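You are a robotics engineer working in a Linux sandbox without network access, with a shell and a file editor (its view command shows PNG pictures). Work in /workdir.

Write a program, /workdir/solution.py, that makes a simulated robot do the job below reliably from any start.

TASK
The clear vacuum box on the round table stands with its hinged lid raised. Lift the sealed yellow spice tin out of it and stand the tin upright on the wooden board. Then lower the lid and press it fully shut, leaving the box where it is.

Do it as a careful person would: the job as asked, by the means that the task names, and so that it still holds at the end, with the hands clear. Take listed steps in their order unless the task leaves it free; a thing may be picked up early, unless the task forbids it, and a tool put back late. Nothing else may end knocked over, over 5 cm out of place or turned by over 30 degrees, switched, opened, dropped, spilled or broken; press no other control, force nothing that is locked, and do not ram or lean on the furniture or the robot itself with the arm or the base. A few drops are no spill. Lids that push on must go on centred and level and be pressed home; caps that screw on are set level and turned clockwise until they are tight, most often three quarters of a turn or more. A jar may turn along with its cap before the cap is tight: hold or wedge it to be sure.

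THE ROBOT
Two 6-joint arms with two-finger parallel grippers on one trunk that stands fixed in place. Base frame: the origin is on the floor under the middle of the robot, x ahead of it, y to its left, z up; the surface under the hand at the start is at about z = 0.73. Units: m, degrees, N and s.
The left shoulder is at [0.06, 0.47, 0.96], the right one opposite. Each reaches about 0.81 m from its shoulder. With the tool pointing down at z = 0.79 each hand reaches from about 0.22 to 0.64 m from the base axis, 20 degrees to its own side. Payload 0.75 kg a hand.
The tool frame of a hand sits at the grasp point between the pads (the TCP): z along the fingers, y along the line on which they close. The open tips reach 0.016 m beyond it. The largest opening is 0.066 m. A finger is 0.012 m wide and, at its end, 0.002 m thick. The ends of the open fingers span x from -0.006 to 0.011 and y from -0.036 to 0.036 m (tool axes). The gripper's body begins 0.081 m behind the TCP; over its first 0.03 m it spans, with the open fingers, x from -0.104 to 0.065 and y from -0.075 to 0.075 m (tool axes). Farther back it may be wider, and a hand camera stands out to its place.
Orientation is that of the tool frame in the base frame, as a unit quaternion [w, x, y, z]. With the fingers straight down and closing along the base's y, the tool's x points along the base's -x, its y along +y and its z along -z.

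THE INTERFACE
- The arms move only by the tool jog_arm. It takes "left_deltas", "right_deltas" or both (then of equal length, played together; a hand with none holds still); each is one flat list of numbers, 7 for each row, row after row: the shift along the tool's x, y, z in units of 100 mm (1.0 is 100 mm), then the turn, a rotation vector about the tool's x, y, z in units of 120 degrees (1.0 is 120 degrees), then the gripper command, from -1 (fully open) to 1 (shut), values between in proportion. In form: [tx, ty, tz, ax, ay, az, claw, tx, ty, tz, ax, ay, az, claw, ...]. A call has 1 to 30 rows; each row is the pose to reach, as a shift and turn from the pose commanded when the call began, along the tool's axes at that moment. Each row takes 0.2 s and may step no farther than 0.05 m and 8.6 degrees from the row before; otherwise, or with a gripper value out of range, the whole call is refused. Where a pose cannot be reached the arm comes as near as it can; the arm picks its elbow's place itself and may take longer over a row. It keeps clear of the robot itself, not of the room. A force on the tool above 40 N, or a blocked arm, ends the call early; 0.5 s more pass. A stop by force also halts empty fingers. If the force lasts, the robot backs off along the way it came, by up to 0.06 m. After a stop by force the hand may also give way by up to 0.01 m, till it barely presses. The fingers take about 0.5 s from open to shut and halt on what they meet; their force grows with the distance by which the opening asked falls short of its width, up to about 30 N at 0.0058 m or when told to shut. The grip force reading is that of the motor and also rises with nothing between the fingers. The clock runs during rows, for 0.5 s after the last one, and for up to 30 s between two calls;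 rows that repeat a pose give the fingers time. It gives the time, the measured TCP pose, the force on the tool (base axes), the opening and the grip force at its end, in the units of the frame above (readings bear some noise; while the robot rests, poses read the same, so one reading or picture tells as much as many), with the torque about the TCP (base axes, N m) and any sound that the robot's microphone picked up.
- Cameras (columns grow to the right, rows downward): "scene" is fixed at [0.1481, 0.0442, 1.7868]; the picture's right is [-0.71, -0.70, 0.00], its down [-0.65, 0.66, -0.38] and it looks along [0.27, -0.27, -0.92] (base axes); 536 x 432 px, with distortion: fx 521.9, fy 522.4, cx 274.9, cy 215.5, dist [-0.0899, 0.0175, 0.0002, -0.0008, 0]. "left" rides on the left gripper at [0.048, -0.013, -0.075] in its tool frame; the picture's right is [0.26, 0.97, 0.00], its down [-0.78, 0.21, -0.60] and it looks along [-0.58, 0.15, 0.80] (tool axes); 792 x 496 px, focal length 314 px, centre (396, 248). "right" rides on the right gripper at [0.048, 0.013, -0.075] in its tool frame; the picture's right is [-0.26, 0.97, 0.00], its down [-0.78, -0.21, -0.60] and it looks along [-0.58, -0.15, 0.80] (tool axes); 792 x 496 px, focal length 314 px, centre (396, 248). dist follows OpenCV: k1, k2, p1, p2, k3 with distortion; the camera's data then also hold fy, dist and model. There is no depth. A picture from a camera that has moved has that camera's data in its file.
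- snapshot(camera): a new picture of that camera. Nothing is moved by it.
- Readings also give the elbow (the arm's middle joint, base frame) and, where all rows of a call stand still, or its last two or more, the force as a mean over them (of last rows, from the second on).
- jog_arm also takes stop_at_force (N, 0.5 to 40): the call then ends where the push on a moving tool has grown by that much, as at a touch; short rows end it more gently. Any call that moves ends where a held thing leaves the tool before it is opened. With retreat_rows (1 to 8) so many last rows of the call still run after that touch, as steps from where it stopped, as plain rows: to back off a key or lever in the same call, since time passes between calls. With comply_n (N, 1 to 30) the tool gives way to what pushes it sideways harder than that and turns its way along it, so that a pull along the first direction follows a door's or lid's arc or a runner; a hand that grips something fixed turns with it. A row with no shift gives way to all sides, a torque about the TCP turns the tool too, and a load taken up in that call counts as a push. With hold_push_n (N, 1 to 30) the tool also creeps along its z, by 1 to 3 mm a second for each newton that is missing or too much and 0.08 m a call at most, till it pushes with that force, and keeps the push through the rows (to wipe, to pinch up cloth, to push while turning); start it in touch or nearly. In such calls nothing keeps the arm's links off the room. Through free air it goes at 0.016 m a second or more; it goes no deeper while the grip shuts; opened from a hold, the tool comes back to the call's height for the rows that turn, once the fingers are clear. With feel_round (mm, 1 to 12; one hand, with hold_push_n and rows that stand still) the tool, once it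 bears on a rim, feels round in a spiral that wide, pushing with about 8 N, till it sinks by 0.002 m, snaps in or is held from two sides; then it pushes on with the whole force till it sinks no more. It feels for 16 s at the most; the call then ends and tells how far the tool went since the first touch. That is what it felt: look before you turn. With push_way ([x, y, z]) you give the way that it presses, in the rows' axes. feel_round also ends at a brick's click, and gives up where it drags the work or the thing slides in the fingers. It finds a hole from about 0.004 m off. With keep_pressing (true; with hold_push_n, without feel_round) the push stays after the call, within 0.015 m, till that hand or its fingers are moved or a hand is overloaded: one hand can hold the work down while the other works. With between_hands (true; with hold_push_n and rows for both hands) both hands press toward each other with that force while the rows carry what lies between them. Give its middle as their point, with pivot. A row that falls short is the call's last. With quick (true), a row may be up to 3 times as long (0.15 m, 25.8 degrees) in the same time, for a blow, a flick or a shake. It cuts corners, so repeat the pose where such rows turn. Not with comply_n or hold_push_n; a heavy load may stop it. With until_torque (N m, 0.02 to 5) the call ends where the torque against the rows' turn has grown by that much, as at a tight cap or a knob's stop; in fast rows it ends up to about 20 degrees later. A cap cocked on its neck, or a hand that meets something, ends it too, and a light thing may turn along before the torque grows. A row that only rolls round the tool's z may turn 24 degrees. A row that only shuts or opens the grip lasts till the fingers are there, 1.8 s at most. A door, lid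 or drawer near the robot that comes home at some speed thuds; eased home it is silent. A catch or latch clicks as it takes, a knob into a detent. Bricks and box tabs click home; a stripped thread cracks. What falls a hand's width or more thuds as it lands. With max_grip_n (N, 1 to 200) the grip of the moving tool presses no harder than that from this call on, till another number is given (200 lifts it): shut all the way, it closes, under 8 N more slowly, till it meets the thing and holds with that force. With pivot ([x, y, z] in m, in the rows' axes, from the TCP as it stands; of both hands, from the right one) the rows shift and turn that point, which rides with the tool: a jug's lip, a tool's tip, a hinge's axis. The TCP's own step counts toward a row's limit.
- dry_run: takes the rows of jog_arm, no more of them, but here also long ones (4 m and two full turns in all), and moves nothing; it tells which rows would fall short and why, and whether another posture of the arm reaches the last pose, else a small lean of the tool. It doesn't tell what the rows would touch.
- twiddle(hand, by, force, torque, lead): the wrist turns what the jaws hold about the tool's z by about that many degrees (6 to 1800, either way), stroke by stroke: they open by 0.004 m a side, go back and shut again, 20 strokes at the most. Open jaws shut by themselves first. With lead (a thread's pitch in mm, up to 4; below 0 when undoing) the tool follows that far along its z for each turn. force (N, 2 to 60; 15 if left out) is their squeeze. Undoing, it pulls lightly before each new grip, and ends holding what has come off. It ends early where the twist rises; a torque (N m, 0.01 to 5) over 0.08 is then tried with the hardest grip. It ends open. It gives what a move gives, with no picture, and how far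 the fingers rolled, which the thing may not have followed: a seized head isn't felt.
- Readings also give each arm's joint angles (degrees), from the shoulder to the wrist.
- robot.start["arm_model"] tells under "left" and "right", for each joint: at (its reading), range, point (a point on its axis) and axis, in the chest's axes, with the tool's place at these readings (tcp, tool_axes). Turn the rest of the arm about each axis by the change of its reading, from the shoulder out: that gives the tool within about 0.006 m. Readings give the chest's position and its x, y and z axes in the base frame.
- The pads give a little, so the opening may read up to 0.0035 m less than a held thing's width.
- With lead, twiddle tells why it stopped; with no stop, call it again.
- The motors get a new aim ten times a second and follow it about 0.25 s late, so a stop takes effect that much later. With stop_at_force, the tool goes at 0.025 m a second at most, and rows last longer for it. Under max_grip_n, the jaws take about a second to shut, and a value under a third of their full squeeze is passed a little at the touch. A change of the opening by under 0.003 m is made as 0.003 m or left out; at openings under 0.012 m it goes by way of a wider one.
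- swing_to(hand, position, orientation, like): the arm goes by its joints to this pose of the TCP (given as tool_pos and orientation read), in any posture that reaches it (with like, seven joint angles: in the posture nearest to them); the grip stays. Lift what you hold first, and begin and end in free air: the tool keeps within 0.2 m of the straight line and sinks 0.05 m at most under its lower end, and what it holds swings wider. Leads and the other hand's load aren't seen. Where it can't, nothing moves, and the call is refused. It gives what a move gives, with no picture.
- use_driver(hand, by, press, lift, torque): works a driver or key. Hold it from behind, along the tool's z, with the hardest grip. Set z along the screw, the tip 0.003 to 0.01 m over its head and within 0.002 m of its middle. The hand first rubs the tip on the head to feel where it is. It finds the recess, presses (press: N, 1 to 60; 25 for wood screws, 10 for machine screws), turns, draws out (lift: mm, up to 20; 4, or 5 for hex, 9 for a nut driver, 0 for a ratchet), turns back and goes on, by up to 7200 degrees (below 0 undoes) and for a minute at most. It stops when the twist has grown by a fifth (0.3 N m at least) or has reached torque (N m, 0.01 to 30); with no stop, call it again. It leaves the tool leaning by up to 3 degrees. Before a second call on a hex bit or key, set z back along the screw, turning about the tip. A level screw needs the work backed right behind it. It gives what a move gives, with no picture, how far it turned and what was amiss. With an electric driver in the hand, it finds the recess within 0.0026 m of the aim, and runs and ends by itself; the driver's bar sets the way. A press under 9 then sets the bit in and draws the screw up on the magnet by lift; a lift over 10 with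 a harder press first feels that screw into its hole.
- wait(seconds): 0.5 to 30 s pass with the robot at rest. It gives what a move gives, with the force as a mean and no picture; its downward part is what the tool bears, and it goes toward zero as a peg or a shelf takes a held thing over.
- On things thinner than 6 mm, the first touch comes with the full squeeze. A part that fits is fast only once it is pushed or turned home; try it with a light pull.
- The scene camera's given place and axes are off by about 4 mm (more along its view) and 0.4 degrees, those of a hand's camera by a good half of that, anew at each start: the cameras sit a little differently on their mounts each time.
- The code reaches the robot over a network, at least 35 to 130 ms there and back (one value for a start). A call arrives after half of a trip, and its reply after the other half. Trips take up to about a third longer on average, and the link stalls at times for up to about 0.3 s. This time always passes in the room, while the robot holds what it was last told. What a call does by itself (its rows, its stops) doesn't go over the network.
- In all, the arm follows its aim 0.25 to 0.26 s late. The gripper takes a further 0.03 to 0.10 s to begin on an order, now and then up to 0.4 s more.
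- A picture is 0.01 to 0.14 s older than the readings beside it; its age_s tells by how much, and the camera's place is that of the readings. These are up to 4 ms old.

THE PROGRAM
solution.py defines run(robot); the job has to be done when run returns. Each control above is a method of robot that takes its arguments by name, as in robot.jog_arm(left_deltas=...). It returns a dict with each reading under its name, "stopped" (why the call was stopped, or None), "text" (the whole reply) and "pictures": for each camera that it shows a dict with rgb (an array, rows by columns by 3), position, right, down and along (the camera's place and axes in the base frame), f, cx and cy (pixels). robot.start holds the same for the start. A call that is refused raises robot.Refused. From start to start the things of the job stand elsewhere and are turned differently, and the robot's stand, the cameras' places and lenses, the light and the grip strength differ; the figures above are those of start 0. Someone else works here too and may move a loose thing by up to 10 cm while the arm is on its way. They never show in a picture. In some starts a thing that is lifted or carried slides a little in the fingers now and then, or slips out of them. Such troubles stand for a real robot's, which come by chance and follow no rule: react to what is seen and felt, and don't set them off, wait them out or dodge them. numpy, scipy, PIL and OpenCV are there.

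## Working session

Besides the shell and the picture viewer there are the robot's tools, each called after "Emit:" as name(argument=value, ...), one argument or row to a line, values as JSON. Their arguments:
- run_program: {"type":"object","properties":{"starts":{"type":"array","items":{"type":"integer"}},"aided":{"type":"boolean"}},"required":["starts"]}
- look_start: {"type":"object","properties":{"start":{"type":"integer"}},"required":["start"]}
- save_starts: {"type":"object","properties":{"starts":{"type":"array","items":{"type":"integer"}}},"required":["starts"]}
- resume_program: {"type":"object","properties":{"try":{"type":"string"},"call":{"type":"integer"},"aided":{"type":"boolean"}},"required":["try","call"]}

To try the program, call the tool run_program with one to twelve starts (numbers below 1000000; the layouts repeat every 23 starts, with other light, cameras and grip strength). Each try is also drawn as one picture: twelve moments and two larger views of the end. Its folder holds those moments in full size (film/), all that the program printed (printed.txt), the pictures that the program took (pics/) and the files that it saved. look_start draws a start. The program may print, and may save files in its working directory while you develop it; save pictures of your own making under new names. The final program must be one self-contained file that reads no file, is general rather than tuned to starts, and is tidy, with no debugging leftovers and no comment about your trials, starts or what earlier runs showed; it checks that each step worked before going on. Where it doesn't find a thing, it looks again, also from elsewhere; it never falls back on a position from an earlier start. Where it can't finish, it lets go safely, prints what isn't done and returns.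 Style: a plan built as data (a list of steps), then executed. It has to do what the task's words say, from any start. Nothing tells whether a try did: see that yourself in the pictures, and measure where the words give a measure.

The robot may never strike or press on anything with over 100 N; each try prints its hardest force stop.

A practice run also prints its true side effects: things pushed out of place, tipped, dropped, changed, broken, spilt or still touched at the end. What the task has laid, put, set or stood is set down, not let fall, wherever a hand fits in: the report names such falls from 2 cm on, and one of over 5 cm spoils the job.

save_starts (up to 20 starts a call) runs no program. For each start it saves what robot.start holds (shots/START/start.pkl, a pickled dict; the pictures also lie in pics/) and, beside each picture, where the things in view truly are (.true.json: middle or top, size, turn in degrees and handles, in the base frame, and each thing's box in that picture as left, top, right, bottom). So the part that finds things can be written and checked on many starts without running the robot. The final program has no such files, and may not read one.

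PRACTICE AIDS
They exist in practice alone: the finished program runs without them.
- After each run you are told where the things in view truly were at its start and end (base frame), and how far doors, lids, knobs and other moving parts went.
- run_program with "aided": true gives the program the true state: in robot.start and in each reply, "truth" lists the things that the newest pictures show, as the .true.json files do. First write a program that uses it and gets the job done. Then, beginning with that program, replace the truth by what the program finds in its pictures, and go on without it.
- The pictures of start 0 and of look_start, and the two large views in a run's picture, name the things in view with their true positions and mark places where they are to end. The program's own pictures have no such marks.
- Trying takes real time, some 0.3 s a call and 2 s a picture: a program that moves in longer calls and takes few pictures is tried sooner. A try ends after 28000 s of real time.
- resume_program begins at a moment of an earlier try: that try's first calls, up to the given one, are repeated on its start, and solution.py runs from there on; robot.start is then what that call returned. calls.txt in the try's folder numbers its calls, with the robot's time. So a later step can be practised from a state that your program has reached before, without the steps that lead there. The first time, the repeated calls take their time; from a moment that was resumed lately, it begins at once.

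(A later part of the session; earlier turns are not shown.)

```bash
cd /workdir && ls && wc -l src/*.py && cat mk.sh && cat src/a_geo.py src/b_arm.py
```

```text
boards.pkl
dbg.py
dev.py
e1.py
ed.py
env.py
final_v3.py
kin0.py
lg.sh
lib0.py
mk.sh
mont.py
new_reg.py
new_see.py
o1.txt
o2.txt
o42.txt
p1.py
p2.py
p3.py
p4.py
p5.py
p6.py
p7.py
p8.py
pics
runs
shots
show.py
solution.py
src
src_v1
src_v2
src_v3
start0
t1.py
t10.py
t11.py
t12.py
t13.py
t14.py
t15.py
t16.py
t17.py
t18.py
t19.py
t2.py
t20.py
t21.py
t22.py
t23.py
t24.py
t25.py
t26.py
t27.py
t28.py
t29.py
t3.py
t30.py
t31.py
t32.py
t33.py
t34.py
t35.py
t36.py
t4.py
t40.py
t41.py
t42.py
t43.py
t44.py
t45.py
t46.py
t47.py
t48.py
t49.py
t5.py
t50.py
t6.py
t7.py
t8.py
t9.py
tab.py
v
wrap.py
x1.py
x_drop.py
  290 src/a_geo.py
  157 src/b_arm.py
  433 src/c_see.py
  306 src/d_plan.py
  429 src/e_job.py
 1615 total
#!/bin/bash
cd /workdir; if [ "$1" = final ]; then cat src/*.py > solution.py; else cat src/*.py wrap.py $2 > solution.py; fi; python3 -c "import solution"
"""Take the spice tin out of the vacuum box, stand it on the board, and press the lid shut.

Lengths are in metres, angles in degrees and forces in newtons, in the robot's base frame.
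"""
import re
from copy import copy
from dataclasses import dataclass, replace
from functools import cache, cached_property
from itertools import product

import cv2
import numpy as np
from scipy.optimize import least_squares
from scipy.spatial.transform import Rotation

HANDS = ("left", "right")
UP = np.array([0.0, 0.0, 1.0])
TABLE_Z = 0.73


class Trouble(Exception):
    """A step went wrong; the message says how."""


class Stopped(Trouble):
    """The robot ended a move early."""


# ---------------------------------------------------------------- geometry

def turn(axis, degrees):
    """Rotation matrix, or a stack of them, about the axis 'x', 'y' or 'z'."""
    angle = np.radians(np.asarray(degrees, float))
    i, j, k = {"x": (1, 2, 0), "y": (2, 0, 1), "z": (0, 1, 2)}[axis]
    matrix = np.zeros(angle.shape + (3, 3))
    matrix[..., k, k] = 1
    matrix[..., i, i] = matrix[..., j, j] = np.cos(angle)
    matrix[..., j, i], matrix[..., i, j] = np.sin(angle), -np.sin(angle)
    return matrix


def rotation_vector(matrix):
    return Rotation.from_matrix(matrix).as_rotvec(degrees=True)


def rotation_matrix(vector):
    return Rotation.from_rotvec(vector, degrees=True).as_matrix()


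def transposed(matrices):
    return np.swapaxes(matrices, -1, -2)


def norm(vectors):
    return np.linalg.norm(vectors, axis=-1)


def ramp(values, low, high):
    return np.clip((values - low) / (high - low), 0, 1)


def swing(first, second):
    """The least rotation that takes one direction into the other."""
    return Rotation.align_vectors([second], [first])[0].as_matrix()


def tool_axes(heading, tilt, roll=0.0, lean=0.0):
    """Fingers pointing down, tilted towards the heading; without roll and lean, they close level."""
    return turn("z", heading) @ turn("x", lean) @ turn("y", 180 - np.asarray(tilt, float)) @ turn("z", roll)


@dataclass
class Block:
    """A cuboid that spans low..high in the frame given by origin and axes."""
    origin: np.ndarray
    axes: np.ndarray
    low: tuple
    high: tuple

    def corners(self):
        return self.origin + np.array(list(product(*zip(self.low, self.high)))) @ self.axes.T

    def distance(self, points):
        middle, half = np.add(self.high, self.low) / 2 + self.origin @ self.axes, np.subtract(self.high, self.low) / 2
        beyond = np.abs(self.axes.T @ points.reshape(-1, 3).T - middle[:, None]) - half[:, None]
        distances = np.linalg.norm(np.maximum(beyond, 0), axis=0) + np.minimum(beyond.max(0), 0)
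        return distances.reshape(points.shape[:-1])


# ---------------------------------------------------------------- the things of the job

@dataclass
class Box:
    """The vacuum box. Its x runs from its middle to the hinge, its y along the hinge."""
    foot: np.ndarray
    heading: float
    lid_angle: float = 90.0

    FLOOR, HALF_INSIDE = 0.006, np.array([0.063, 0.08])

    @property
    def axes(self):
        return turn("z", self.heading)

    def lid_frame(self):
        """Origin on the hinge, -x towards the tab, z out of the lid's outer face."""
        return self.foot + self.axes @ [0.075, 0, 0.092], self.axes @ turn("y", self.lid_angle)

    def parts(self):
        body, lid = (self.foot, self.axes), self.lid_frame()
        return {
            "tub": Block(*body, (-0.068, -0.085, 0), (0.068, 0.085, 0.076)),
            "base": Block(*body, (-0.075, -0.09, 0), (0.075, 0.09, 0.006)),
            "gauge": Block(*body, (-0.07, -0.14, 0.001), (-0.05, -0.085, 0.07)),
            "lid": Block(*lid, (-0.1485, -0.088, -0.0145), (-0.003, 0.088, -0.0005)),
            "tab": Block(*lid, (-0.174, -0.02, -0.011), (-0.1485, 0.02, -0.003)),
            "pump": Block(*lid, (-0.083, 0.022, 0), (-0.047, 0.058, 0.054)),
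            "key": Block(*lid, (-0.113, -0.058, 0), (-0.097, -0.042, 0.007)),
        }

    def bulk(self):
        """The parts that make up the box's outline."""
        return [part for name, part in self.parts().items() if name not in ("pump", "key")]

    def solids(self):
        """The parts as a hand meets them, with the tub hollow."""
        parts = self.parts()
        tub = parts.pop("tub")
        for axis, side in product((0, 1), (0, 1)):
            low, high = list(tub.low), list(tub.high)
            if side:
                low[axis] = self.HALF_INSIDE[axis]
            else:
                high[axis] = -self.HALF_INSIDE[axis]
            parts[f"wall{axis}{side}"] = replace(tub, low=tuple(low), high=tuple(high))
        return parts

    def holds(self, point):
        local = (point - self.foot) @ self.axes
        return abs(local[0]) < 0.075 and abs(local[1]) < 0.09


@dataclass
class Board:
    foot: np.ndarray
    heading: float

    HALF_LENGTH, HALF_WIDTH, HEIGHT = 0.09, 0.05, 0.012

    def block(self):
        return Block(self.foot, turn("z", self.heading), (-self.HALF_LENGTH, -self.HALF_WIDTH, 0),
                     (self.HALF_LENGTH, self.HALF_WIDTH, self.HEIGHT))

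    def bulk(self):
        return [self.block()]

    def inset(self, points):
        """How far the points lie inside the board's outline."""
        local = np.abs((points - self.foot) @ turn("z", self.heading))
        return np.minimum(self.HALF_LENGTH - local[..., 0], self.HALF_WIDTH - local[..., 1])


@dataclass(eq=False)
class Tin:
    """The spice tin; the z of its axes runs from its foot to its cap."""
    middle: np.ndarray
    axes: np.ndarray

    RADIUS, HEIGHT, CAP = 0.026, 0.07, 0.012

    @classmethod
    def resting(cls, spot, heading=0.0, tilt=0.0):
        """The tin on a level surface over that spot, its cap tilted towards the heading."""
        tin = cls(spot, turn("z", heading) @ turn("y", tilt))
        return replace(tin, middle=spot + tin.extent(UP) * UP)

    @property
    def axis(self):
        return self.axes[:, 2]

    @property
    def tilt(self):
        return np.degrees(np.arccos(np.clip(self.axis[2], -1, 1)))

    def extent(self, directions):
        """How far the tin reaches from its middle in a direction, or in each column of a matrix."""
        along = np.minimum(np.abs(self.axis @ directions), 1)
        return self.HEIGHT / 2 * along + self.RADIUS * np.sqrt(1 - along ** 2)

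    def points(self, angle, height, radius=RADIUS):
        """Points at these angles (radians) round the axis and heights over the middle."""
        angle, height, radius = np.broadcast_arrays(angle, height, radius)
        return self.middle + np.stack([radius * np.cos(angle), radius * np.sin(angle), height], -1) @ self.axes.T

    def rims(self, inset=0.0):
        """Points round both ends, that far inside the tin."""
        ends = (self.HEIGHT / 2 - inset) * np.array([[-1], [1]])
        return self.points(np.arange(10) * np.pi / 5, ends, self.RADIUS - inset).reshape(-1, 3)

    def block(self):
        half = np.array([self.RADIUS, self.RADIUS, self.HEIGHT / 2])
        return Block(self.middle, self.axes, tuple(-half), tuple(half))


TABLE = Block(np.zeros(3), np.eye(3), (-2, -2, 0), (2, 2, TABLE_Z))
UNSEEN = Block(np.zeros(3), np.eye(3), (0.25, -1, 0), (1, 1, TABLE_Z + 0.29))   # where things may stand
PLATFORM = Block(np.zeros(3), np.eye(3), (-0.25, -0.6, 0.78), (0.182, 0.6, 0.835))


# ---------------------------------------------------------------- the arm's shape

def gap(points, radii, blocks):
    """Least distance of each set of spheres from the blocks."""
    return np.min([(block.distance(points) - radii).min(-1) for block in blocks], 0)


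def hand_spheres(opening):
    """Spheres (x, y, z, radius in the tool frame) that fill the hand, from the fingertips backwards."""
    finger = [(0.001, 0.007, 0.001, 0.014, 0.002), (0.0, 0.008, 0.003, 0.007, 0.003),
              (-0.001, 0.009, 0.005, -0.001, 0.004), (-0.005, 0.011, 0.008, -0.011, 0.005),
              (-0.009, 0.012, 0.011, -0.024, 0.008), (-0.016, 0.016, 0.015, -0.044, 0.012),
              (-0.009, 0.009, 0.017, -0.063, 0.013)]
    one_side = [(x, opening / 2 + y, z, radius) for *both_x, y, z, radius in finger for x in both_x] + [
        (0.009, 0.063, -0.085, 0.015), (-0.009, 0.063, -0.085, 0.015), (0.009, 0.025, -0.085, 0.015),
        (-0.009, 0.025, -0.085, 0.015), (0.052, 0.013, -0.078, 0.012), (0.030, 0.013, -0.083, 0.008),
        (-0.097, 0.013, -0.105, 0.011), (-0.105, 0.013, -0.116, 0.011), (-0.073, 0.012, -0.122, 0.014)]
    spheres = [(x, side * y, z, radius) for x, y, z, radius in one_side for side in (1, -1)]
    return np.array(spheres + [(-0.012, 0, -0.115, 0.032), (0, 0, -0.16, 0.042), (0, 0, -0.2, 0.042)])


class Linkage:
    """Kinematics of one arm. Joints: waist, shoulder, elbow, forearm roll, wrist bend, wrist roll.

    The hand truly lies by `shift` and `twist` off the pose that the joints' readings give.
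    """
    UPPER, FORE, HAND, ELBOW_OFFSET = 0.30594, 0.3, 0.2, 11.31
    LOW = np.array([-110, -70, 30, -160, 10, -169])
    HIGH = np.array([110, 67, 150, 160, 121, 169])

    def __init__(self, model, chest):
        self.shoulder = np.add(model["point"][1], chest)
        self.side = model["axis"][0][2]
        self.shift, self.twist = np.zeros(3), np.eye(3)

    def from_reading(self, angles):
        return np.delete(angles, 2) * [self.side, 1, 1, self.side, 1, self.side]

    def chain(self, joints):
        """Elbow, wrist, TCP and tool axes, as the robot reckons them."""
        q = np.moveaxis(joints, -1, 0)
        waist = turn("z", q[0])
        elbow = self.shoulder + self.UPPER * (waist @ turn("y", q[1] + self.ELBOW_OFFSET))[..., 2]
        forearm = waist @ turn("y", q[1] + q[2])
        wrist = elbow + self.FORE * forearm[..., 2]
        axes = forearm @ turn("z", q[3]) @ turn("y", q[4]) @ turn("z", q[5])
        return elbow, wrist, wrist + self.HAND * axes[..., 2], axes

    def pose(self, joints):
        position, axes = self.chain(joints)[2:]
        return position + self.shift, self.twist @ axes

    def joints(self, position, axes):
        """Elbow-up joint angles; a pose out of reach gives a straight elbow, which slack() rejects."""
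        axes = self.twist.T @ axes
        wrist = position - self.shift - self.HAND * axes[..., 2] - self.shoulder
        span = norm(wrist)

        def angle(a, b, opposite):
            return np.degrees(np.arccos(np.clip((a * a + b * b - opposite ** 2) / (2 * a * b), -1, 1)))

        waist = np.degrees(np.arctan2(wrist[..., 1], wrist[..., 0]))
        upper = np.degrees(np.arccos(wrist[..., 2] / span)) - angle(span, self.UPPER, self.FORE)
        bend = 180 - angle(self.UPPER, self.FORE, span)
        m = transposed(turn("z", waist) @ turn("y", upper + bend)) @ axes
        wrist_angles = np.degrees([np.arctan2(m[..., 1, 2], m[..., 0, 2]),
                                   np.arccos(np.clip(m[..., 2, 2], -1, 1)),
                                   np.arctan2(m[..., 2, 1], -m[..., 2, 0])])
        return np.stack([waist, upper - self.ELBOW_OFFSET, bend + self.ELBOW_OFFSET, *wrist_angles], -1)

    def slack(self, joints):
        """Degrees left to the nearest end of the joints' comfortable ranges."""
        return np.minimum(joints - self.LOW, self.HIGH - joints).min(-1)

    def clearance(self, joints, spheres, blocks):
        """Least distance of the given spheres on the hand, and of the forearm, from the blocks."""
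        elbow, wrist, position, axes = self.chain(joints)
        points = position[..., None, :] + self.shift + spheres[:, :3] @ transposed(self.twist @ axes)
        along = np.array([[0.2], [0.4], [0.7], [1.0]])
        forearm = wrist[..., None, :] + along * (elbow - wrist)[..., None, :]
        return gap(np.concatenate([points, forearm], -2), np.r_[spheres[:, 3], 0.05, 0.045, 0.04, 0.04], blocks)


# ---------------------------------------------------------------- moving an arm

OPEN, SHUT = -1.0, 1.0
FULL_OPENING = 0.066


class Arm(Linkage):
    """One arm. It keeps track of the commanded joints and leads them by the joints' sag and friction."""
    PARKED = np.array([-35.0, -28, 100, 0, 105, 0])

    def __init__(self, robot, hand):
        super().__init__(robot.start["arm_model"][hand], robot.start["chest position"])
        self.robot, self.hand = robot, hand
        self.parked = self.PARKED * [self.side, 1, 1, 1, 1, 1]
        self.grip = OPEN
        self.way_out = None     # the shift that takes the hand out of a tight place
        self.shunned = []       # postures in which something went wrong
        self.heard_click = False
        self.take_readings(robot.start)
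        self.aim = self.now
        self.trim = np.zeros(6)
        self.mount_error, self.mount_rating = np.zeros(3), 0.8

    def take_readings(self, reply):
        self.reply = reply
        self.now = self.from_reading(reply[f"{self.hand}_joint angles"])
        self.position = self.shift + reply[f"{self.hand}_tool_pos"]
        self.axes = self.twist @ Rotation.from_quat(np.roll(reply[f"{self.hand}_orientation"], -1)).as_matrix()
        self.force = np.array(reply[f"{self.hand}_ft_force"])
        self.opening = reply[f"{self.hand}_opening"]
        self.heard_click |= bool(re.search(r"^heard:.*click", reply["text"], re.MULTILINE))

    def correct(self, motion):
        """Take in that the hand truly lies by this motion off where it was believed to be."""
        self.shift = self.shift + motion.point(self.position) - self.position
        self.twist = motion.axes @ self.twist
        self.take_readings(self.reply)

    def forget_shift(self):
        self.shift = np.zeros(3)
        self.take_readings(self.reply)

    def give(self, joints):
        """Degrees by which a joint's command must lead it: against gravity, and against friction."""
        upper = np.sin(np.radians(joints[1] + self.ELBOW_OFFSET))
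        fore = np.sin(np.radians(joints[1] + joints[2]))
        sag = np.array([0, -1.02 * upper - 0.95 * fore, -0.3 * fore, 0, -0.1, 0])
        friction = np.array([0.15, abs(0.24 + 0.52 * upper + 0.66 * fore), 0.47 * fore, 0.2, 0.2, 0.2])
        return sag + self.trim, friction

    def anchor(self):
        """Command the present pose outright, so that the command that rows start from is known."""
        self.trim = np.zeros(6)
        self.aim = self.now + self.give(self.now)[0]
        position, axes = self.chain(self.aim)[2:]
        try:
            self.take_readings(self.robot.swing_to(
                hand=self.hand, position=position.tolist(),
                orientation=np.roll(Rotation.from_matrix(axes).as_quat(), 1).tolist(),
                like=self.reply[f"{self.hand}_joint angles"]))
        except self.robot.Refused as refusal:
            print(f"The {self.hand} arm could not be anchored: {refusal}")

    def send(self, aims):
        """Command the joint angles as rows."""
        rows, last = [], self.aim
        for aim in aims:
            count = int(np.ceil(self.stride(last, aim, 0.04, 7.0))) or 1
            rows += list(np.linspace(last, aim, count + 1)[1:])
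            last = aim
        for first in range(0, len(rows), 30):
            chunk = np.array(rows[first:first + 30])
            start, start_axes = self.chain(self.aim)[2:]
            positions, axes = self.chain(chunk)[2:]
            deltas = np.c_[(positions - start) @ start_axes / 0.1, rotation_vector(start_axes.T @ axes) / 120,
                           np.full(len(chunk), self.grip)]
            self.take_readings(self.robot.jog_arm(**{f"{self.hand}_deltas": deltas.ravel().tolist()}))
            self.aim = chunk[-1]
            if self.reply["stopped"]:
                reason = self.reply["stopped"]
                if "force" in reason:
                    self.shunned.append(self.now)
                self.anchor()
                raise Stopped(reason)

    def stride(self, first, second, length, angle):
        """The way between two postures, counted in steps of that length or angle."""
        (p, a), (q, b) = self.pose(first), self.pose(second)
        return max(norm(q - p) / length, norm(rotation_vector(a.T @ b)) / angle, np.abs(second - first).max() / angle)

    def follow(self, postures, step=0.025, free=True):
        """Go through closely spaced postures, at up to that step a row, easing in and out."""
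        postures = np.vstack([self.now, postures])
        way = np.r_[0, np.cumsum([self.stride(a, b, step, 240 * step) for a, b in zip(postures, postures[1:])])]
        time = np.linspace(0, 1, int(1.25 * way[-1]) + 2)
        eased = way[-1] * (time + time * time * (3 - 2 * time)) / 2
        postures = np.array([np.interp(eased, way, joint) for joint in postures.T]).T
        aims = []
        for before, posture in zip(postures, postures[1:]):
            sag, friction = self.give(posture)
            sense = np.tanh((posture - before) / 0.06)
            aims.append(posture + sag + sense * friction)
        self.send(aims)
        if free:
            self.trim += np.clip(0.7 * (postures[-1] - self.now) * np.abs(sense), -0.6, 0.6)

    def line(self, position, axes):
        """Postures along the straight line from here to that pose."""
        share = np.linspace(0, 1, 13)[1:, None]
        twist = rotation_vector(self.axes.T @ axes)
        postures = self.joints(self.position + share * (position - self.position),
                               self.axes @ rotation_matrix(share * twist))
        if self.slack(postures).min() < -5:
            raise Trouble(f"the {self.hand} arm cannot reach {position.round(3)}")
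        return postures

    def glide(self, position, axes, within=1.0):
        """Move in a straight line through free air, and correct till the TCP reads within that distance."""
        for _ in range(4):
            self.follow(self.line(position, axes), 0.012)
            if norm(self.position - position) < within:
                break

    def press(self, position, axes):
        """Head for a pose that may lie beyond a touch."""
        posture = self.line(position, axes)[-1]
        sag, friction = self.give(posture)
        self.send([posture + sag + np.tanh((posture - self.now) / 0.06) * friction] * 2)

    def creep(self, position, axes, way, step):
        """Go to a pose in short steps; returns whether something held the hand back along that way."""
        for point in np.linspace(self.position, position, int(norm(position - self.position) / step) + 2)[1:]:
            self.press(point, axes)
            if (point - self.position) @ way > 0.005:
                self.relax()
                return True
        return False

    def withdraw(self):
        way_out, self.way_out = self.way_out, None
        if way_out is not None:
            self.glide(self.position + way_out, self.axes)

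    def relax(self):
        """Stop pushing, whichever way the arm was last driven."""
        self.send([self.now + self.give(self.now)[0]])

    def set_grip(self, grip):
        self.grip = grip
        self.send([self.aim] * 4)

    def open(self, opening=FULL_OPENING):
        grip = SHUT + (OPEN - SHUT) * opening / FULL_OPENING
        if grip != self.grip:
            self.set_grip(grip)
```

```bash
cd /workdir && cat src/c_see.py
```

```text
# ---------------------------------------------------------------- pictures

# Colours are taken as logarithms of ratios, which do not depend on how bright the light is.
CLOTH = np.array([0.38, 0.25])              # the table cloth's red over green, and green over blue, roughly
PALE = (-1, 1, 0)                           # weights on red, green and blue that mark the box,
WARM = (0, 3, -2)                           # the board,
COOL = (-1.3, 0, 0.6)                       # and the fingers
NUDGE = 0.001                               # a second point this far along an edge gives the edge's direction


@dataclass
class Motion:
    """A turn about a pivot, then a shift."""
    pivot: np.ndarray
    axes: np.ndarray
    shift: np.ndarray

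    @classmethod
    def of(cls, pivot, amounts):
        """From a rotation vector and a shift, six numbers in all."""
        return cls(pivot, rotation_matrix(amounts[:3]), amounts[3:])

    @property
    def amounts(self):
        return np.r_[rotation_vector(self.axes), self.shift]

    def point(self, points):
        return (points - self.pivot) @ self.axes.T + self.pivot + self.shift

    def inverse(self):
        return Motion(self.pivot + self.shift, self.axes.T, -self.shift)


class View:
    """A picture and its camera. Outlines are arrays of (point, point just beyond) pairs."""

    def __init__(self, picture):
        self.position = np.array(picture["position"])
        self.axes = np.array([picture["right"], picture["down"], picture["along"]]).T
        self.focal = np.array([picture["f"], picture.get("fy", picture["f"])])
        self.centre = np.array([picture["cx"], picture["cy"]])
        self.distortion = np.array(picture.get("dist", np.zeros(5)), float)
        self.log = np.log(picture["rgb"].astype(np.float32) + 8)
        self.open = np.ones(self.log.shape[:2], np.float32)     # 0 where the view is blocked
        self.shades, self.fields = {}, {}

    def move(self, motion):
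        self.position, self.axes = motion.point(self.position), motion.axes @ self.axes

    def project(self, points):
        local = (points - self.position) @ self.axes
        depth = np.maximum(local[..., 2], 0.005)
        x, y = local[..., 0] / depth, local[..., 1] / depth
        k1, k2, p1, p2, k3 = self.distortion
        r2 = np.minimum(x * x + y * y, 2)
        gain = 1 + r2 * (k1 + r2 * (k2 + r2 * k3))
        return np.stack([x * gain + 2 * p1 * x * y + p2 * (r2 + 2 * x * x),
                         y * gain + 2 * p2 * x * y + p1 * (r2 + 2 * y * y)], -1) * self.focal + self.centre

    def pixels(self, point, length):
        """How many pixels that length covers at the point."""
        return length * self.focal[0] / max((point - self.position) @ self.axes[:, 2], 0.02)

    @staticmethod
    def sample(image, pixels):
        flat = pixels.reshape(-1, pixels.shape[-2], 2).astype(np.float32)
        return cv2.remap(image, flat, None, cv2.INTER_LINEAR).reshape(pixels.shape[:-1] + image.shape[2:])

    def flatten(self, image, height, cell=0.005):
        """The image laid out on a level plane in front of the robot, and the points of that plane."""
        x, y = np.meshgrid(np.arange(0.1, 0.8, cell), np.arange(-0.6, 0.6, cell))
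        points = np.stack([x, y, np.full_like(x, height)], -1)
        return self.sample(image, self.project(points)), points

    def cover(self, points, margin):
        """Mark what lies behind the hull of these points as hidden."""
        hull = cv2.convexHull(self.project(points).round().astype(np.int32))
        cv2.fillConvexPoly(self.open, hull, 0)
        cv2.polylines(self.open, [hull], True, 0, 2 * margin + 1)

    def without(self, tin):
        """The same view with the tin hidden."""
        view = copy(self)
        view.open = self.open.copy()
        view.cover(tin.rims(), int(self.pixels(tin.middle, 0.006)))
        return view

    def shade(self, weights, blur):
        """The picture's colours mixed with these weights; with None, all three."""
        if (weights, blur) not in self.shades:
            image = self.log if weights is None else self.log @ np.float32(weights)
            self.shades[weights, blur] = cv2.GaussianBlur(image, (0, 0), blur)
        return self.shades[weights, blur]

    @cached_property
    def tints(self):
        """By how much each pixel is redder, warmer and lighter than the table cloth."""
        red, green, blue = np.moveaxis(self.shade(None, 1.2), -1, 0)
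        image = np.dstack([red - green, green - blue, green])
        flat, points = self.flatten(np.dstack([image, self.open]), TABLE_Z)
        near = norm(points[..., :2] - [0.45, -0.1]) < 0.3
        cloth = flat[near & (flat[..., 3] > 0.99) & (norm(flat[..., :2] - CLOTH) < 0.16), :3]
        usual = np.median(cloth, 0) if len(cloth) > 50 else np.r_[CLOTH, np.median(green)]
        return np.moveaxis(image - np.float32(usual), -1, 0)

    @cached_property
    def yellow(self):
        red, warm, _ = self.tints
        return ramp(warm - np.clip(0.33 + 1.1 * red, 0.05, 0.42), 0, 0.15) * ramp(red, -0.45, -0.37)

    @cached_property
    def wood(self):
        red, warm, _ = self.tints
        return ramp(warm, 0, 0.1) * ramp(red, -0.2, -0.1)

    def edges(self, weights, blur, contrast):
        """The way the shade rises at each pixel; with None for weights, the doubled angle of any edge."""
        key = weights, blur, contrast
        if key not in self.fields:
            dx, dy = (cv2.Sobel(self.shade(weights, blur), cv2.CV_32F, *order) * (2.5 * blur / 8)
                      for order in ((1, 0), (0, 1)))
            if weights is None:
                field = np.dstack([(dx * dx - dy * dy).mean(2), 2 * (dx * dy).mean(2)])
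                field = cv2.GaussianBlur(field, (0, 0), blur)
                self.fields[key] = field / (norm(field)[..., None] + contrast ** 2)
            else:
                self.fields[key] = np.dstack([dx, dy]) / np.sqrt(dx * dx + dy * dy + contrast ** 2)[..., None]
        return self.fields[key]

    def trace(self, outline):
        """An outline's pixels and its unit normals there, pointing inwards."""
        pixels = self.project(outline)
        along = pixels[..., 1, :] - pixels[..., 0, :]
        along /= norm(along)[..., None] + 1e-9
        return pixels[..., 0, :], np.stack([along[..., 1], -along[..., 0]], -1)

    def rate(self, outlines, weights, blur, contrast=0.08):
        """How well each outline follows edges in the picture, up to 1.

        With colour weights, that shade must be higher inside; with None, any edge counts.
        """
        pixels, normals = self.trace(outlines)
        field, seen = self.sample(self.edges(weights, blur, contrast), pixels), self.sample(self.open, pixels)
        x, y = normals[..., 0], normals[..., 1]
        if weights is None:
            match = field[..., 0] * (x * x - y * y) + field[..., 1] * 2 * x * y
        else:
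            match = (field[..., 0] * x + field[..., 1] * y) ** 3
        return (match * seen).sum(-1) / np.maximum(seen.sum(-1), 0.5 * seen.shape[-1])

    def fit(self, outline, weights, pivot, doubt, spans, start=(0,) * 6):
        """The rigid motion about the pivot that lays the outline on the edges within each span of pixels.

        `doubt` gives the expected size of the three turns and three shifts; 0 holds one fixed.
        """
        x = np.array(start, float)
        for span in spans:
            image = self.shade(weights, max(0.8, round(span / 6, 1)))
            pixels, normals = self.trace(Motion.of(pivot, x * doubt).point(outline))
            offsets = np.linspace(-span, span, 41)
            probes = pixels[:, None] + offsets[:, None] * normals[:, None]
            rise = np.gradient(self.sample(image, probes), axis=1)
            rise = norm(rise) if weights is None else np.maximum(rise, 0)
            rise = rise * (1 - 0.5 * (offsets / span) ** 2)
            peak = rise.argmax(1)
            strength = rise.max(1) * (self.sample(self.open, probes).min(1) > 0.99) * (peak % 40 > 0)
            if np.count_nonzero(strength) < 12:
                break
            trust = np.sqrt(np.minimum(strength / np.median(strength[strength > 0]), 1))
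            found = probes[np.arange(len(peak)), peak]

            def misses(x):
                miss = ((self.project(Motion.of(pivot, x * doubt).point(outline[:, 0])) - found) * normals).sum(-1)
                return np.r_[trust * np.arcsinh(miss / (0.2 * span)) * 0.7, x]

            x = least_squares(misses, x, loss="soft_l1", max_nfev=12).x
        return Motion.of(pivot, x * doubt)

    def blobs(self, image, height, size, count):
        """Spots on the table over which the image has, at that height, its strongest patches of that size."""
        flat, points = self.flatten(image * self.open, TABLE_Z + height)
        sigma = size / 0.005 / 3
        response = cv2.GaussianBlur(flat, (0, 0), sigma) - 0.7 * cv2.GaussianBlur(flat, (0, 0), 2.5 * sigma)
        peaks = (response == cv2.dilate(response, np.ones((int(2 * sigma) + 1,) * 2))) & (response > 0.02)
        return points[peaks][np.argsort(-response[peaks])[:count]] - height * UP


def edge(first, second, spacing):
    """Outline of a straight edge."""
    length = norm(second - first)
    count = max(int(length / spacing), 1)
    points = first + ((np.arange(count) + 0.5) / count)[:, None] * (second - first)
    return np.stack([points, points + (second - first) * NUDGE / length], 1)


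def shifts(reach, step):
    """Level shifts on a grid."""
    ticks = np.arange(-reach, reach + step / 2, step)
    return np.array([(x, y, 0) for x in ticks for y in ticks])


def best(rated, count=None):
    """Of tuples that begin with a rating, the best one, or a list of so many."""
    ranked = sorted(rated, key=lambda entry: -entry[0])
    return ranked[:count] if count else (ranked or [(0, None)])[0]


# ---------------------------------------------------------------- the cameras

# In the tool frame: the hull of a finger from its pad outwards, and the open tips as the left camera sees them.
FINGER_HULL = np.array([(0.01, 0, 0.017), (-0.001, -0.001, 0.017), (0.022, 0.026, -0.04), (0.028, 0, -0.045),
                        (-0.017, 0, -0.045), (-0.017, 0.028, -0.045), (-0.02, 0.005, -0.075), (0.015, 0.03, -0.065)])
FINGER_EDGES = np.array([
    [(0.0139, -0.0469, -0.01), (0.0092, -0.0331, 0.016), (0, -0.0325, 0.016), (-0.0054, -0.0335, -0.018)],
    [(-0.0091, 0.0335, -0.0151), (-0.0007, 0.0328, 0.016), (0.0084, 0.0336, 0.016), (0.0122, 0.0464, -0.007)]])


def scene_view(robot, arms):
    """A new view of the scene camera, with the arms and their platform hidden."""
    view = View(robot.snapshot(camera="scene")["pictures"]["scene"])
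    view.cover(PLATFORM.corners(), 3)
    cube = np.array(list(product((-1, 1), repeat=3))) * 0.85
    for arm in arms:
        elbow, wrist, position, axes = arm.chain(arm.now)
        for ends in ((arm.shoulder, elbow), (elbow, wrist), (wrist, position - 0.1 * axes[:, 2])):
            view.cover((np.array(ends)[:, None] + 0.04 * cube).reshape(-1, 3), 2)
        for *centre, radius in hand_spheres(arm.opening):
            view.cover(position + axes @ centre + (radius + 0.012) * cube, 2)
    return view


def finger_outline(arm):
    """The edges that the hand's camera sees at the tips of the open fingers."""
    chains = arm.position + (FINGER_EDGES * [1, -arm.side, 1]) @ arm.axes.T
    outline = np.concatenate([edge(a, b, 0.0012) for chain in chains for a, b in zip(chain, chain[1:])])
    return outline if arm.side > 0 else outline[:, ::-1]


def hand_view(arm):
    """A new view of the hand's camera, set right on its mount by the fingertips, with those hidden."""
    arm.take_readings(arm.robot.wait(seconds=0.5))
    view = View(arm.robot.snapshot(camera=arm.hand)["pictures"][arm.hand])
    view.move(Motion(arm.position - arm.shift, arm.twist, arm.shift))
    if arm.opening > FULL_OPENING - 0.001:
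        outline = finger_outline(arm)
        error = view.fit(outline, COOL, view.position, (0.2, 0.2, 0.2, 0.003, 0.003, 0.003), (16, 10, 5, 3))
        rating = view.rate(error.point(outline), COOL, 1.5)
        if rating > arm.mount_rating:
            arm.mount_error, arm.mount_rating = (error.point(arm.position) - arm.position) @ arm.axes, rating
    view.position = view.position - arm.axes @ arm.mount_error
    for side in (1, -1):
        finger = (FINGER_HULL + [0, arm.opening / 2, 0]) * [1, side, 1]
        view.cover(arm.position + finger @ arm.axes.T, 4)
    return view


# ---------------------------------------------------------------- finding the box and the board

POSE_DOUBT = np.array([3, 3, 3, 0.009, 0.009, 0.005])   # how far a hand may be turned and shifted against the box


def silhouette(view, thing, spacing, rounding=0.002):
    """Outline of the box or the board, as the camera sees it."""
    cores = [replace(part, low=np.add(part.low, rounding), high=np.subtract(part.high, rounding)).corners()
             for part in thing.bulk()]
    rings = [core[cv2.convexHull(view.project(core).astype(np.float32), clockwise=True, returnPoints=False)[:, 0]]
             for core in cores]
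    pieces = []
    for ring in (ring for ring in rings if len(ring) > 2):
        outline = np.concatenate([edge(a, b, spacing) for a, b in zip(ring, np.roll(ring, -1, 0))])
        outward = np.cross(outline[:, 0] - view.position, outline[:, 1] - outline[:, 0])
        outline += (rounding * outward / norm(outward)[:, None])[:, None]
        free = (outline[:, 0] - view.position) @ view.axes[:, 2] > 0.04
        for other in rings:
            if other is not ring:
                polygon = view.project(other).astype(np.float32)
                near = -view.pixels(outline[0, 0], 2 * rounding)
                free &= [cv2.pointPolygonTest(polygon, pixel, True) < near for pixel in view.project(outline[:, 0])]
        pieces.append(outline[free])
    return np.concatenate(pieces)


def match(view, guesses, weights, count):
    """Slide the guesses over the table and fit so many of the best closely; returns those, each with its rating."""
    grid, rough, fine = shifts(0.072, 0.012), [], []
    for thing in guesses:
        blur = round(view.pixels(thing.foot, 0.006), 1)
        ratings = view.rate(silhouette(view, thing, 0.02) + grid[:, None, None], weights, blur)
        rough.append((ratings.max(), replace(thing, foot=thing.foot + grid[ratings.argmax()]), blur))
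    for _, thing, blur in best(rough, count):
        for span in (3.3 * blur, 1.3 * blur):
            motion = view.fit(silhouette(view, thing, 0.008), weights, thing.foot, (0, 0, 10, 0.02, 0.02, 0),
                              (span, 0.7 * span))
            thing = replace(thing, foot=motion.point(thing.foot), heading=thing.heading + motion.amounts[2])
        fine.append((view.rate(silhouette(view, thing, 0.008), weights, blur / 2), thing))
    return fine


def find_box(view, lid_angles):
    """The box, anywhere on the table and with its lid at one of these angles, and its rating."""
    red, _, light = view.tints
    spots = view.blobs(ramp(-red, 0, 0.3) * (light > -0.05), 0.08, 0.18, 3)
    guesses = [Box(*guess) for guess in product(spots, range(-180, 180, 12), lid_angles)]
    return best(match(view, guesses, PALE, 5 * len(lid_angles)))


def rate_board(view, board):
    """How much the view shows of the board's edges, and of its wood with no wood round it."""
    points = board.foot + Board.HEIGHT * UP + shifts(0.12, 0.006)
    inset, pixels = board.inset(points), view.project(points)
    wood, seen = view.sample(view.wood, pixels), view.sample(view.open, pixels)
    inside, around = (wood[zone] @ seen[zone] / (seen[zone].sum() + 10)
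                      for zone in (inset > 0.004, abs(inset + 0.02) < 0.01))
    edges = view.rate(silhouette(view, board, 0.008), WARM, round(view.pixels(board.foot, 0.004), 1))
    return edges * (inside - 0.5 * around) * np.sqrt(seen[inset > 0].mean())


def find_board(view):
    """The board, anywhere on the table, and its rating."""
    spots = view.blobs(view.wood * ramp(view.tints[1], -0.1, 0.2), Board.HEIGHT, 0.12, 4)
    guesses = [Board(*guess) for guess in product(spots, range(-90, 90, 9))]
    return best((rate_board(view, board), board) for _, board in match(view, guesses, WARM, 12))


def register(view, box, pivot, doubt):
    """How well the box fits the view, and the motion of the camera that this takes."""
    def rate(outlines, blur):
        return (view.rate(outlines, PALE, blur) + view.rate(outlines, None, blur)) / 2

    draws = np.random.default_rng(0).normal(size=(5000, 6))
    turns, moves = rotation_matrix((draws * doubt)[:, :3]), (draws * doubt)[:, None, None, 3:]
    outlines = (silhouette(view, box, 0.008) - pivot) @ transposed(turns)[:, None] + pivot + moves
    rough = rate(outlines, 4) - 0.003 * norm(draws) ** 2
    outline, fine = silhouette(view, box, 0.003), []
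    for draw in draws[np.argsort(-rough)[:6]]:
        motion = view.fit(outline, PALE, pivot, doubt, (14, 10, 7, 4), draw)
        fine.append((rate(motion.point(outline), 2) - 0.002 * norm(motion.amounts / doubt) ** 2, motion.inverse()))
    return best(fine)


def read_lid(view, box, pivot):
    """The lid's angle; other angles than the expected one are tried only if that fits poorly."""
    def rated(angles):
        return [(register(view, replace(box, lid_angle=angle), pivot, POSE_DOUBT)[0], angle) for angle in angles]

    ratings = rated([box.lid_angle])
    if ratings[0][0] < 0.72:
        ratings += rated(range(0, 91, 15))
        ratings += rated(np.clip(best(ratings)[1] + np.array([-5, 5]), 0, 90))
    return best(ratings)[1]


# ---------------------------------------------------------------- finding the tin

# How the tin can come to rest other than standing: heading, tilt, and how much more evidence that needs.
FALLEN = [(0, 180, 0.1)] + [(heading, tilt, odds) for tilt, odds in ((90, 0.03), (55, 0.12), (125, 0.12))
                            for heading in range(0, 360, 15)]
SUPPORT_Z = TABLE_Z + 0.006     # within a few millimetres of the table, the tub's floor and the board


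def tin_outline(view, tin, spacing):
    """The rims and flanks of the tin that the camera sees."""
    half = tin.HEIGHT / 2
    x, y, level = (view.position - tin.middle) @ tin.axes
    front, shoulder = np.arctan2(y, x), np.arccos(min(tin.RADIUS / np.hypot(x, y), 1))
    slant = np.sin(shoulder) * np.hypot(x, y) / norm([x, y, level]) + 0.01
    pieces = [edge(*tin.points(front + side, [-half, half]), spacing / slant) for side in (shoulder, -shoulder)]
    for height, whole in ((half, level > half), (-half, level < -half), (half - tin.CAP, False)):
        arc, density = (np.pi, 1) if whole else (shoulder, min(3 * slant, 1))
        angles = front + np.arange(-arc, arc, spacing / tin.RADIUS / density)
        pieces.append(tin.points(angles[:, None] + [0, NUDGE / tin.RADIUS], height))
    return np.concatenate(pieces)


def tin_paint(view, tin):
    """Visible points on the tin, their shares of its picture, and their paint: 1 yellow, 0 label, -1 cap."""
    angle, height = np.meshgrid(np.arange(14) * np.pi / 7, np.arange(-0.03, 0.035, 0.01))
    points, normals = tin.points(angle, height), tin.points(angle, 0, 1) - tin.middle
    paint = np.broadcast_to(np.array([1, 0, 0, 0, 1, 1, -1])[:, None], angle.shape)
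    for end in (1, -1):
        points = np.r_[points, tin.points(angle[:2], end * tin.HEIGHT / 2, [[0.012], [0.021]])]
        normals = np.r_[normals, np.broadcast_to(0.65 * end * tin.axis, (2, 14, 3))]
        paint = np.r_[paint, np.full((2, 14), -end)]
    sight = view.position - points
    shares = (normals * sight).sum(-1) / norm(sight) / 30
    return points[shares > 0], shares[shares > 0], paint[shares > 0]


def slide_tin(view, tin, grid, spacing, softness):
    """Rating and tin at the shift of the grid where its edges and its paint fit the view best."""
    blur = max(round(view.pixels(tin.middle, softness), 1), 0.8)
    ratings = view.rate(tin_outline(view, tin, spacing) + grid[:, None, None], None, blur, 0.03)
    points, shares, paint = tin_paint(view, tin)
    pixels = view.project(points + grid[:, None])
    fits = view.sample(view.yellow, pixels) * np.where(paint < 0, -1, 1) - 0.25 * (paint > 0)
    ratings += (view.sample(view.open, pixels) * fits) @ shares
    return ratings.max(), replace(tin, middle=tin.middle + grid[ratings.argmax()])


def follow_tin(view, tin, reach):
    """The tin, within that reach of where it was and turned little, and its rating."""
    grid = np.concatenate([shifts(reach, 0.002) + height * UP for height in (-0.008, -0.004, 0, 0.004, 0.008)])
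    _, tin = slide_tin(view, tin, grid, 0.007, 0.0011)
    unit, turns = max(view.pixels(tin.middle, 0.0011), 0.8), 3 if tin.tilt < 1 else 8
    for spans in ((5 * unit, 4 * unit), (3 * unit, 1.5 * unit + 1)):
        motion = view.fit(tin_outline(view, tin, 0.002), None, tin.middle, (turns,) * 3 + (0.004,) * 3, spans)
        tin = Tin(motion.point(tin.middle), motion.axes @ tin.axes)
    rating, _ = slide_tin(view, tin, np.zeros((1, 3)), 0.003, 0.00055)
    return rating, tin if tin.tilt > 8 else Tin(tin.middle + 0.025 * (tin.axis - UP), np.eye(3))


def find_tin(view, spot, reach):
    """The tin, standing or fallen within reach of that spot, and its rating."""
    def guess(heading, tilt, odds):
        tin = Tin.resting(np.r_[spot[:2], SUPPORT_Z], heading, tilt)
        rating, tin = slide_tin(view, tin, shifts(reach, 0.005 if tilt % 180 else 0.0025), 0.007, 0.0014)
        return rating - odds, tin, odds

    options = []
    for _, tin, odds in [guess(0, 0, 0), *best([guess(*attitude) for attitude in FALLEN], 4)]:
        rating, tin = follow_tin(view, tin, 0.006)
        options.append((rating - odds, tin))
    return best(options)


def search_tin(view, box, last):
    """The tin, in the tub, at its last place or wherever there is yellow; nearer to that place it rates higher."""
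    patches = view.blobs(view.yellow * ramp(view.tints[1], 0.3, 0.5), 0.03, 0.05, 3)
    finds = [find_tin(view, box.foot, 0.06)] + [find_tin(view, spot, 0.04) for spot in (last, *patches)]
    return best((rating + np.interp(norm((tin.middle - last)[:2]), (0.02, 0.04, 0.15, 0.75), (0.1, 0, 0, -0.3)), tin)
                for rating, tin in finds)
```

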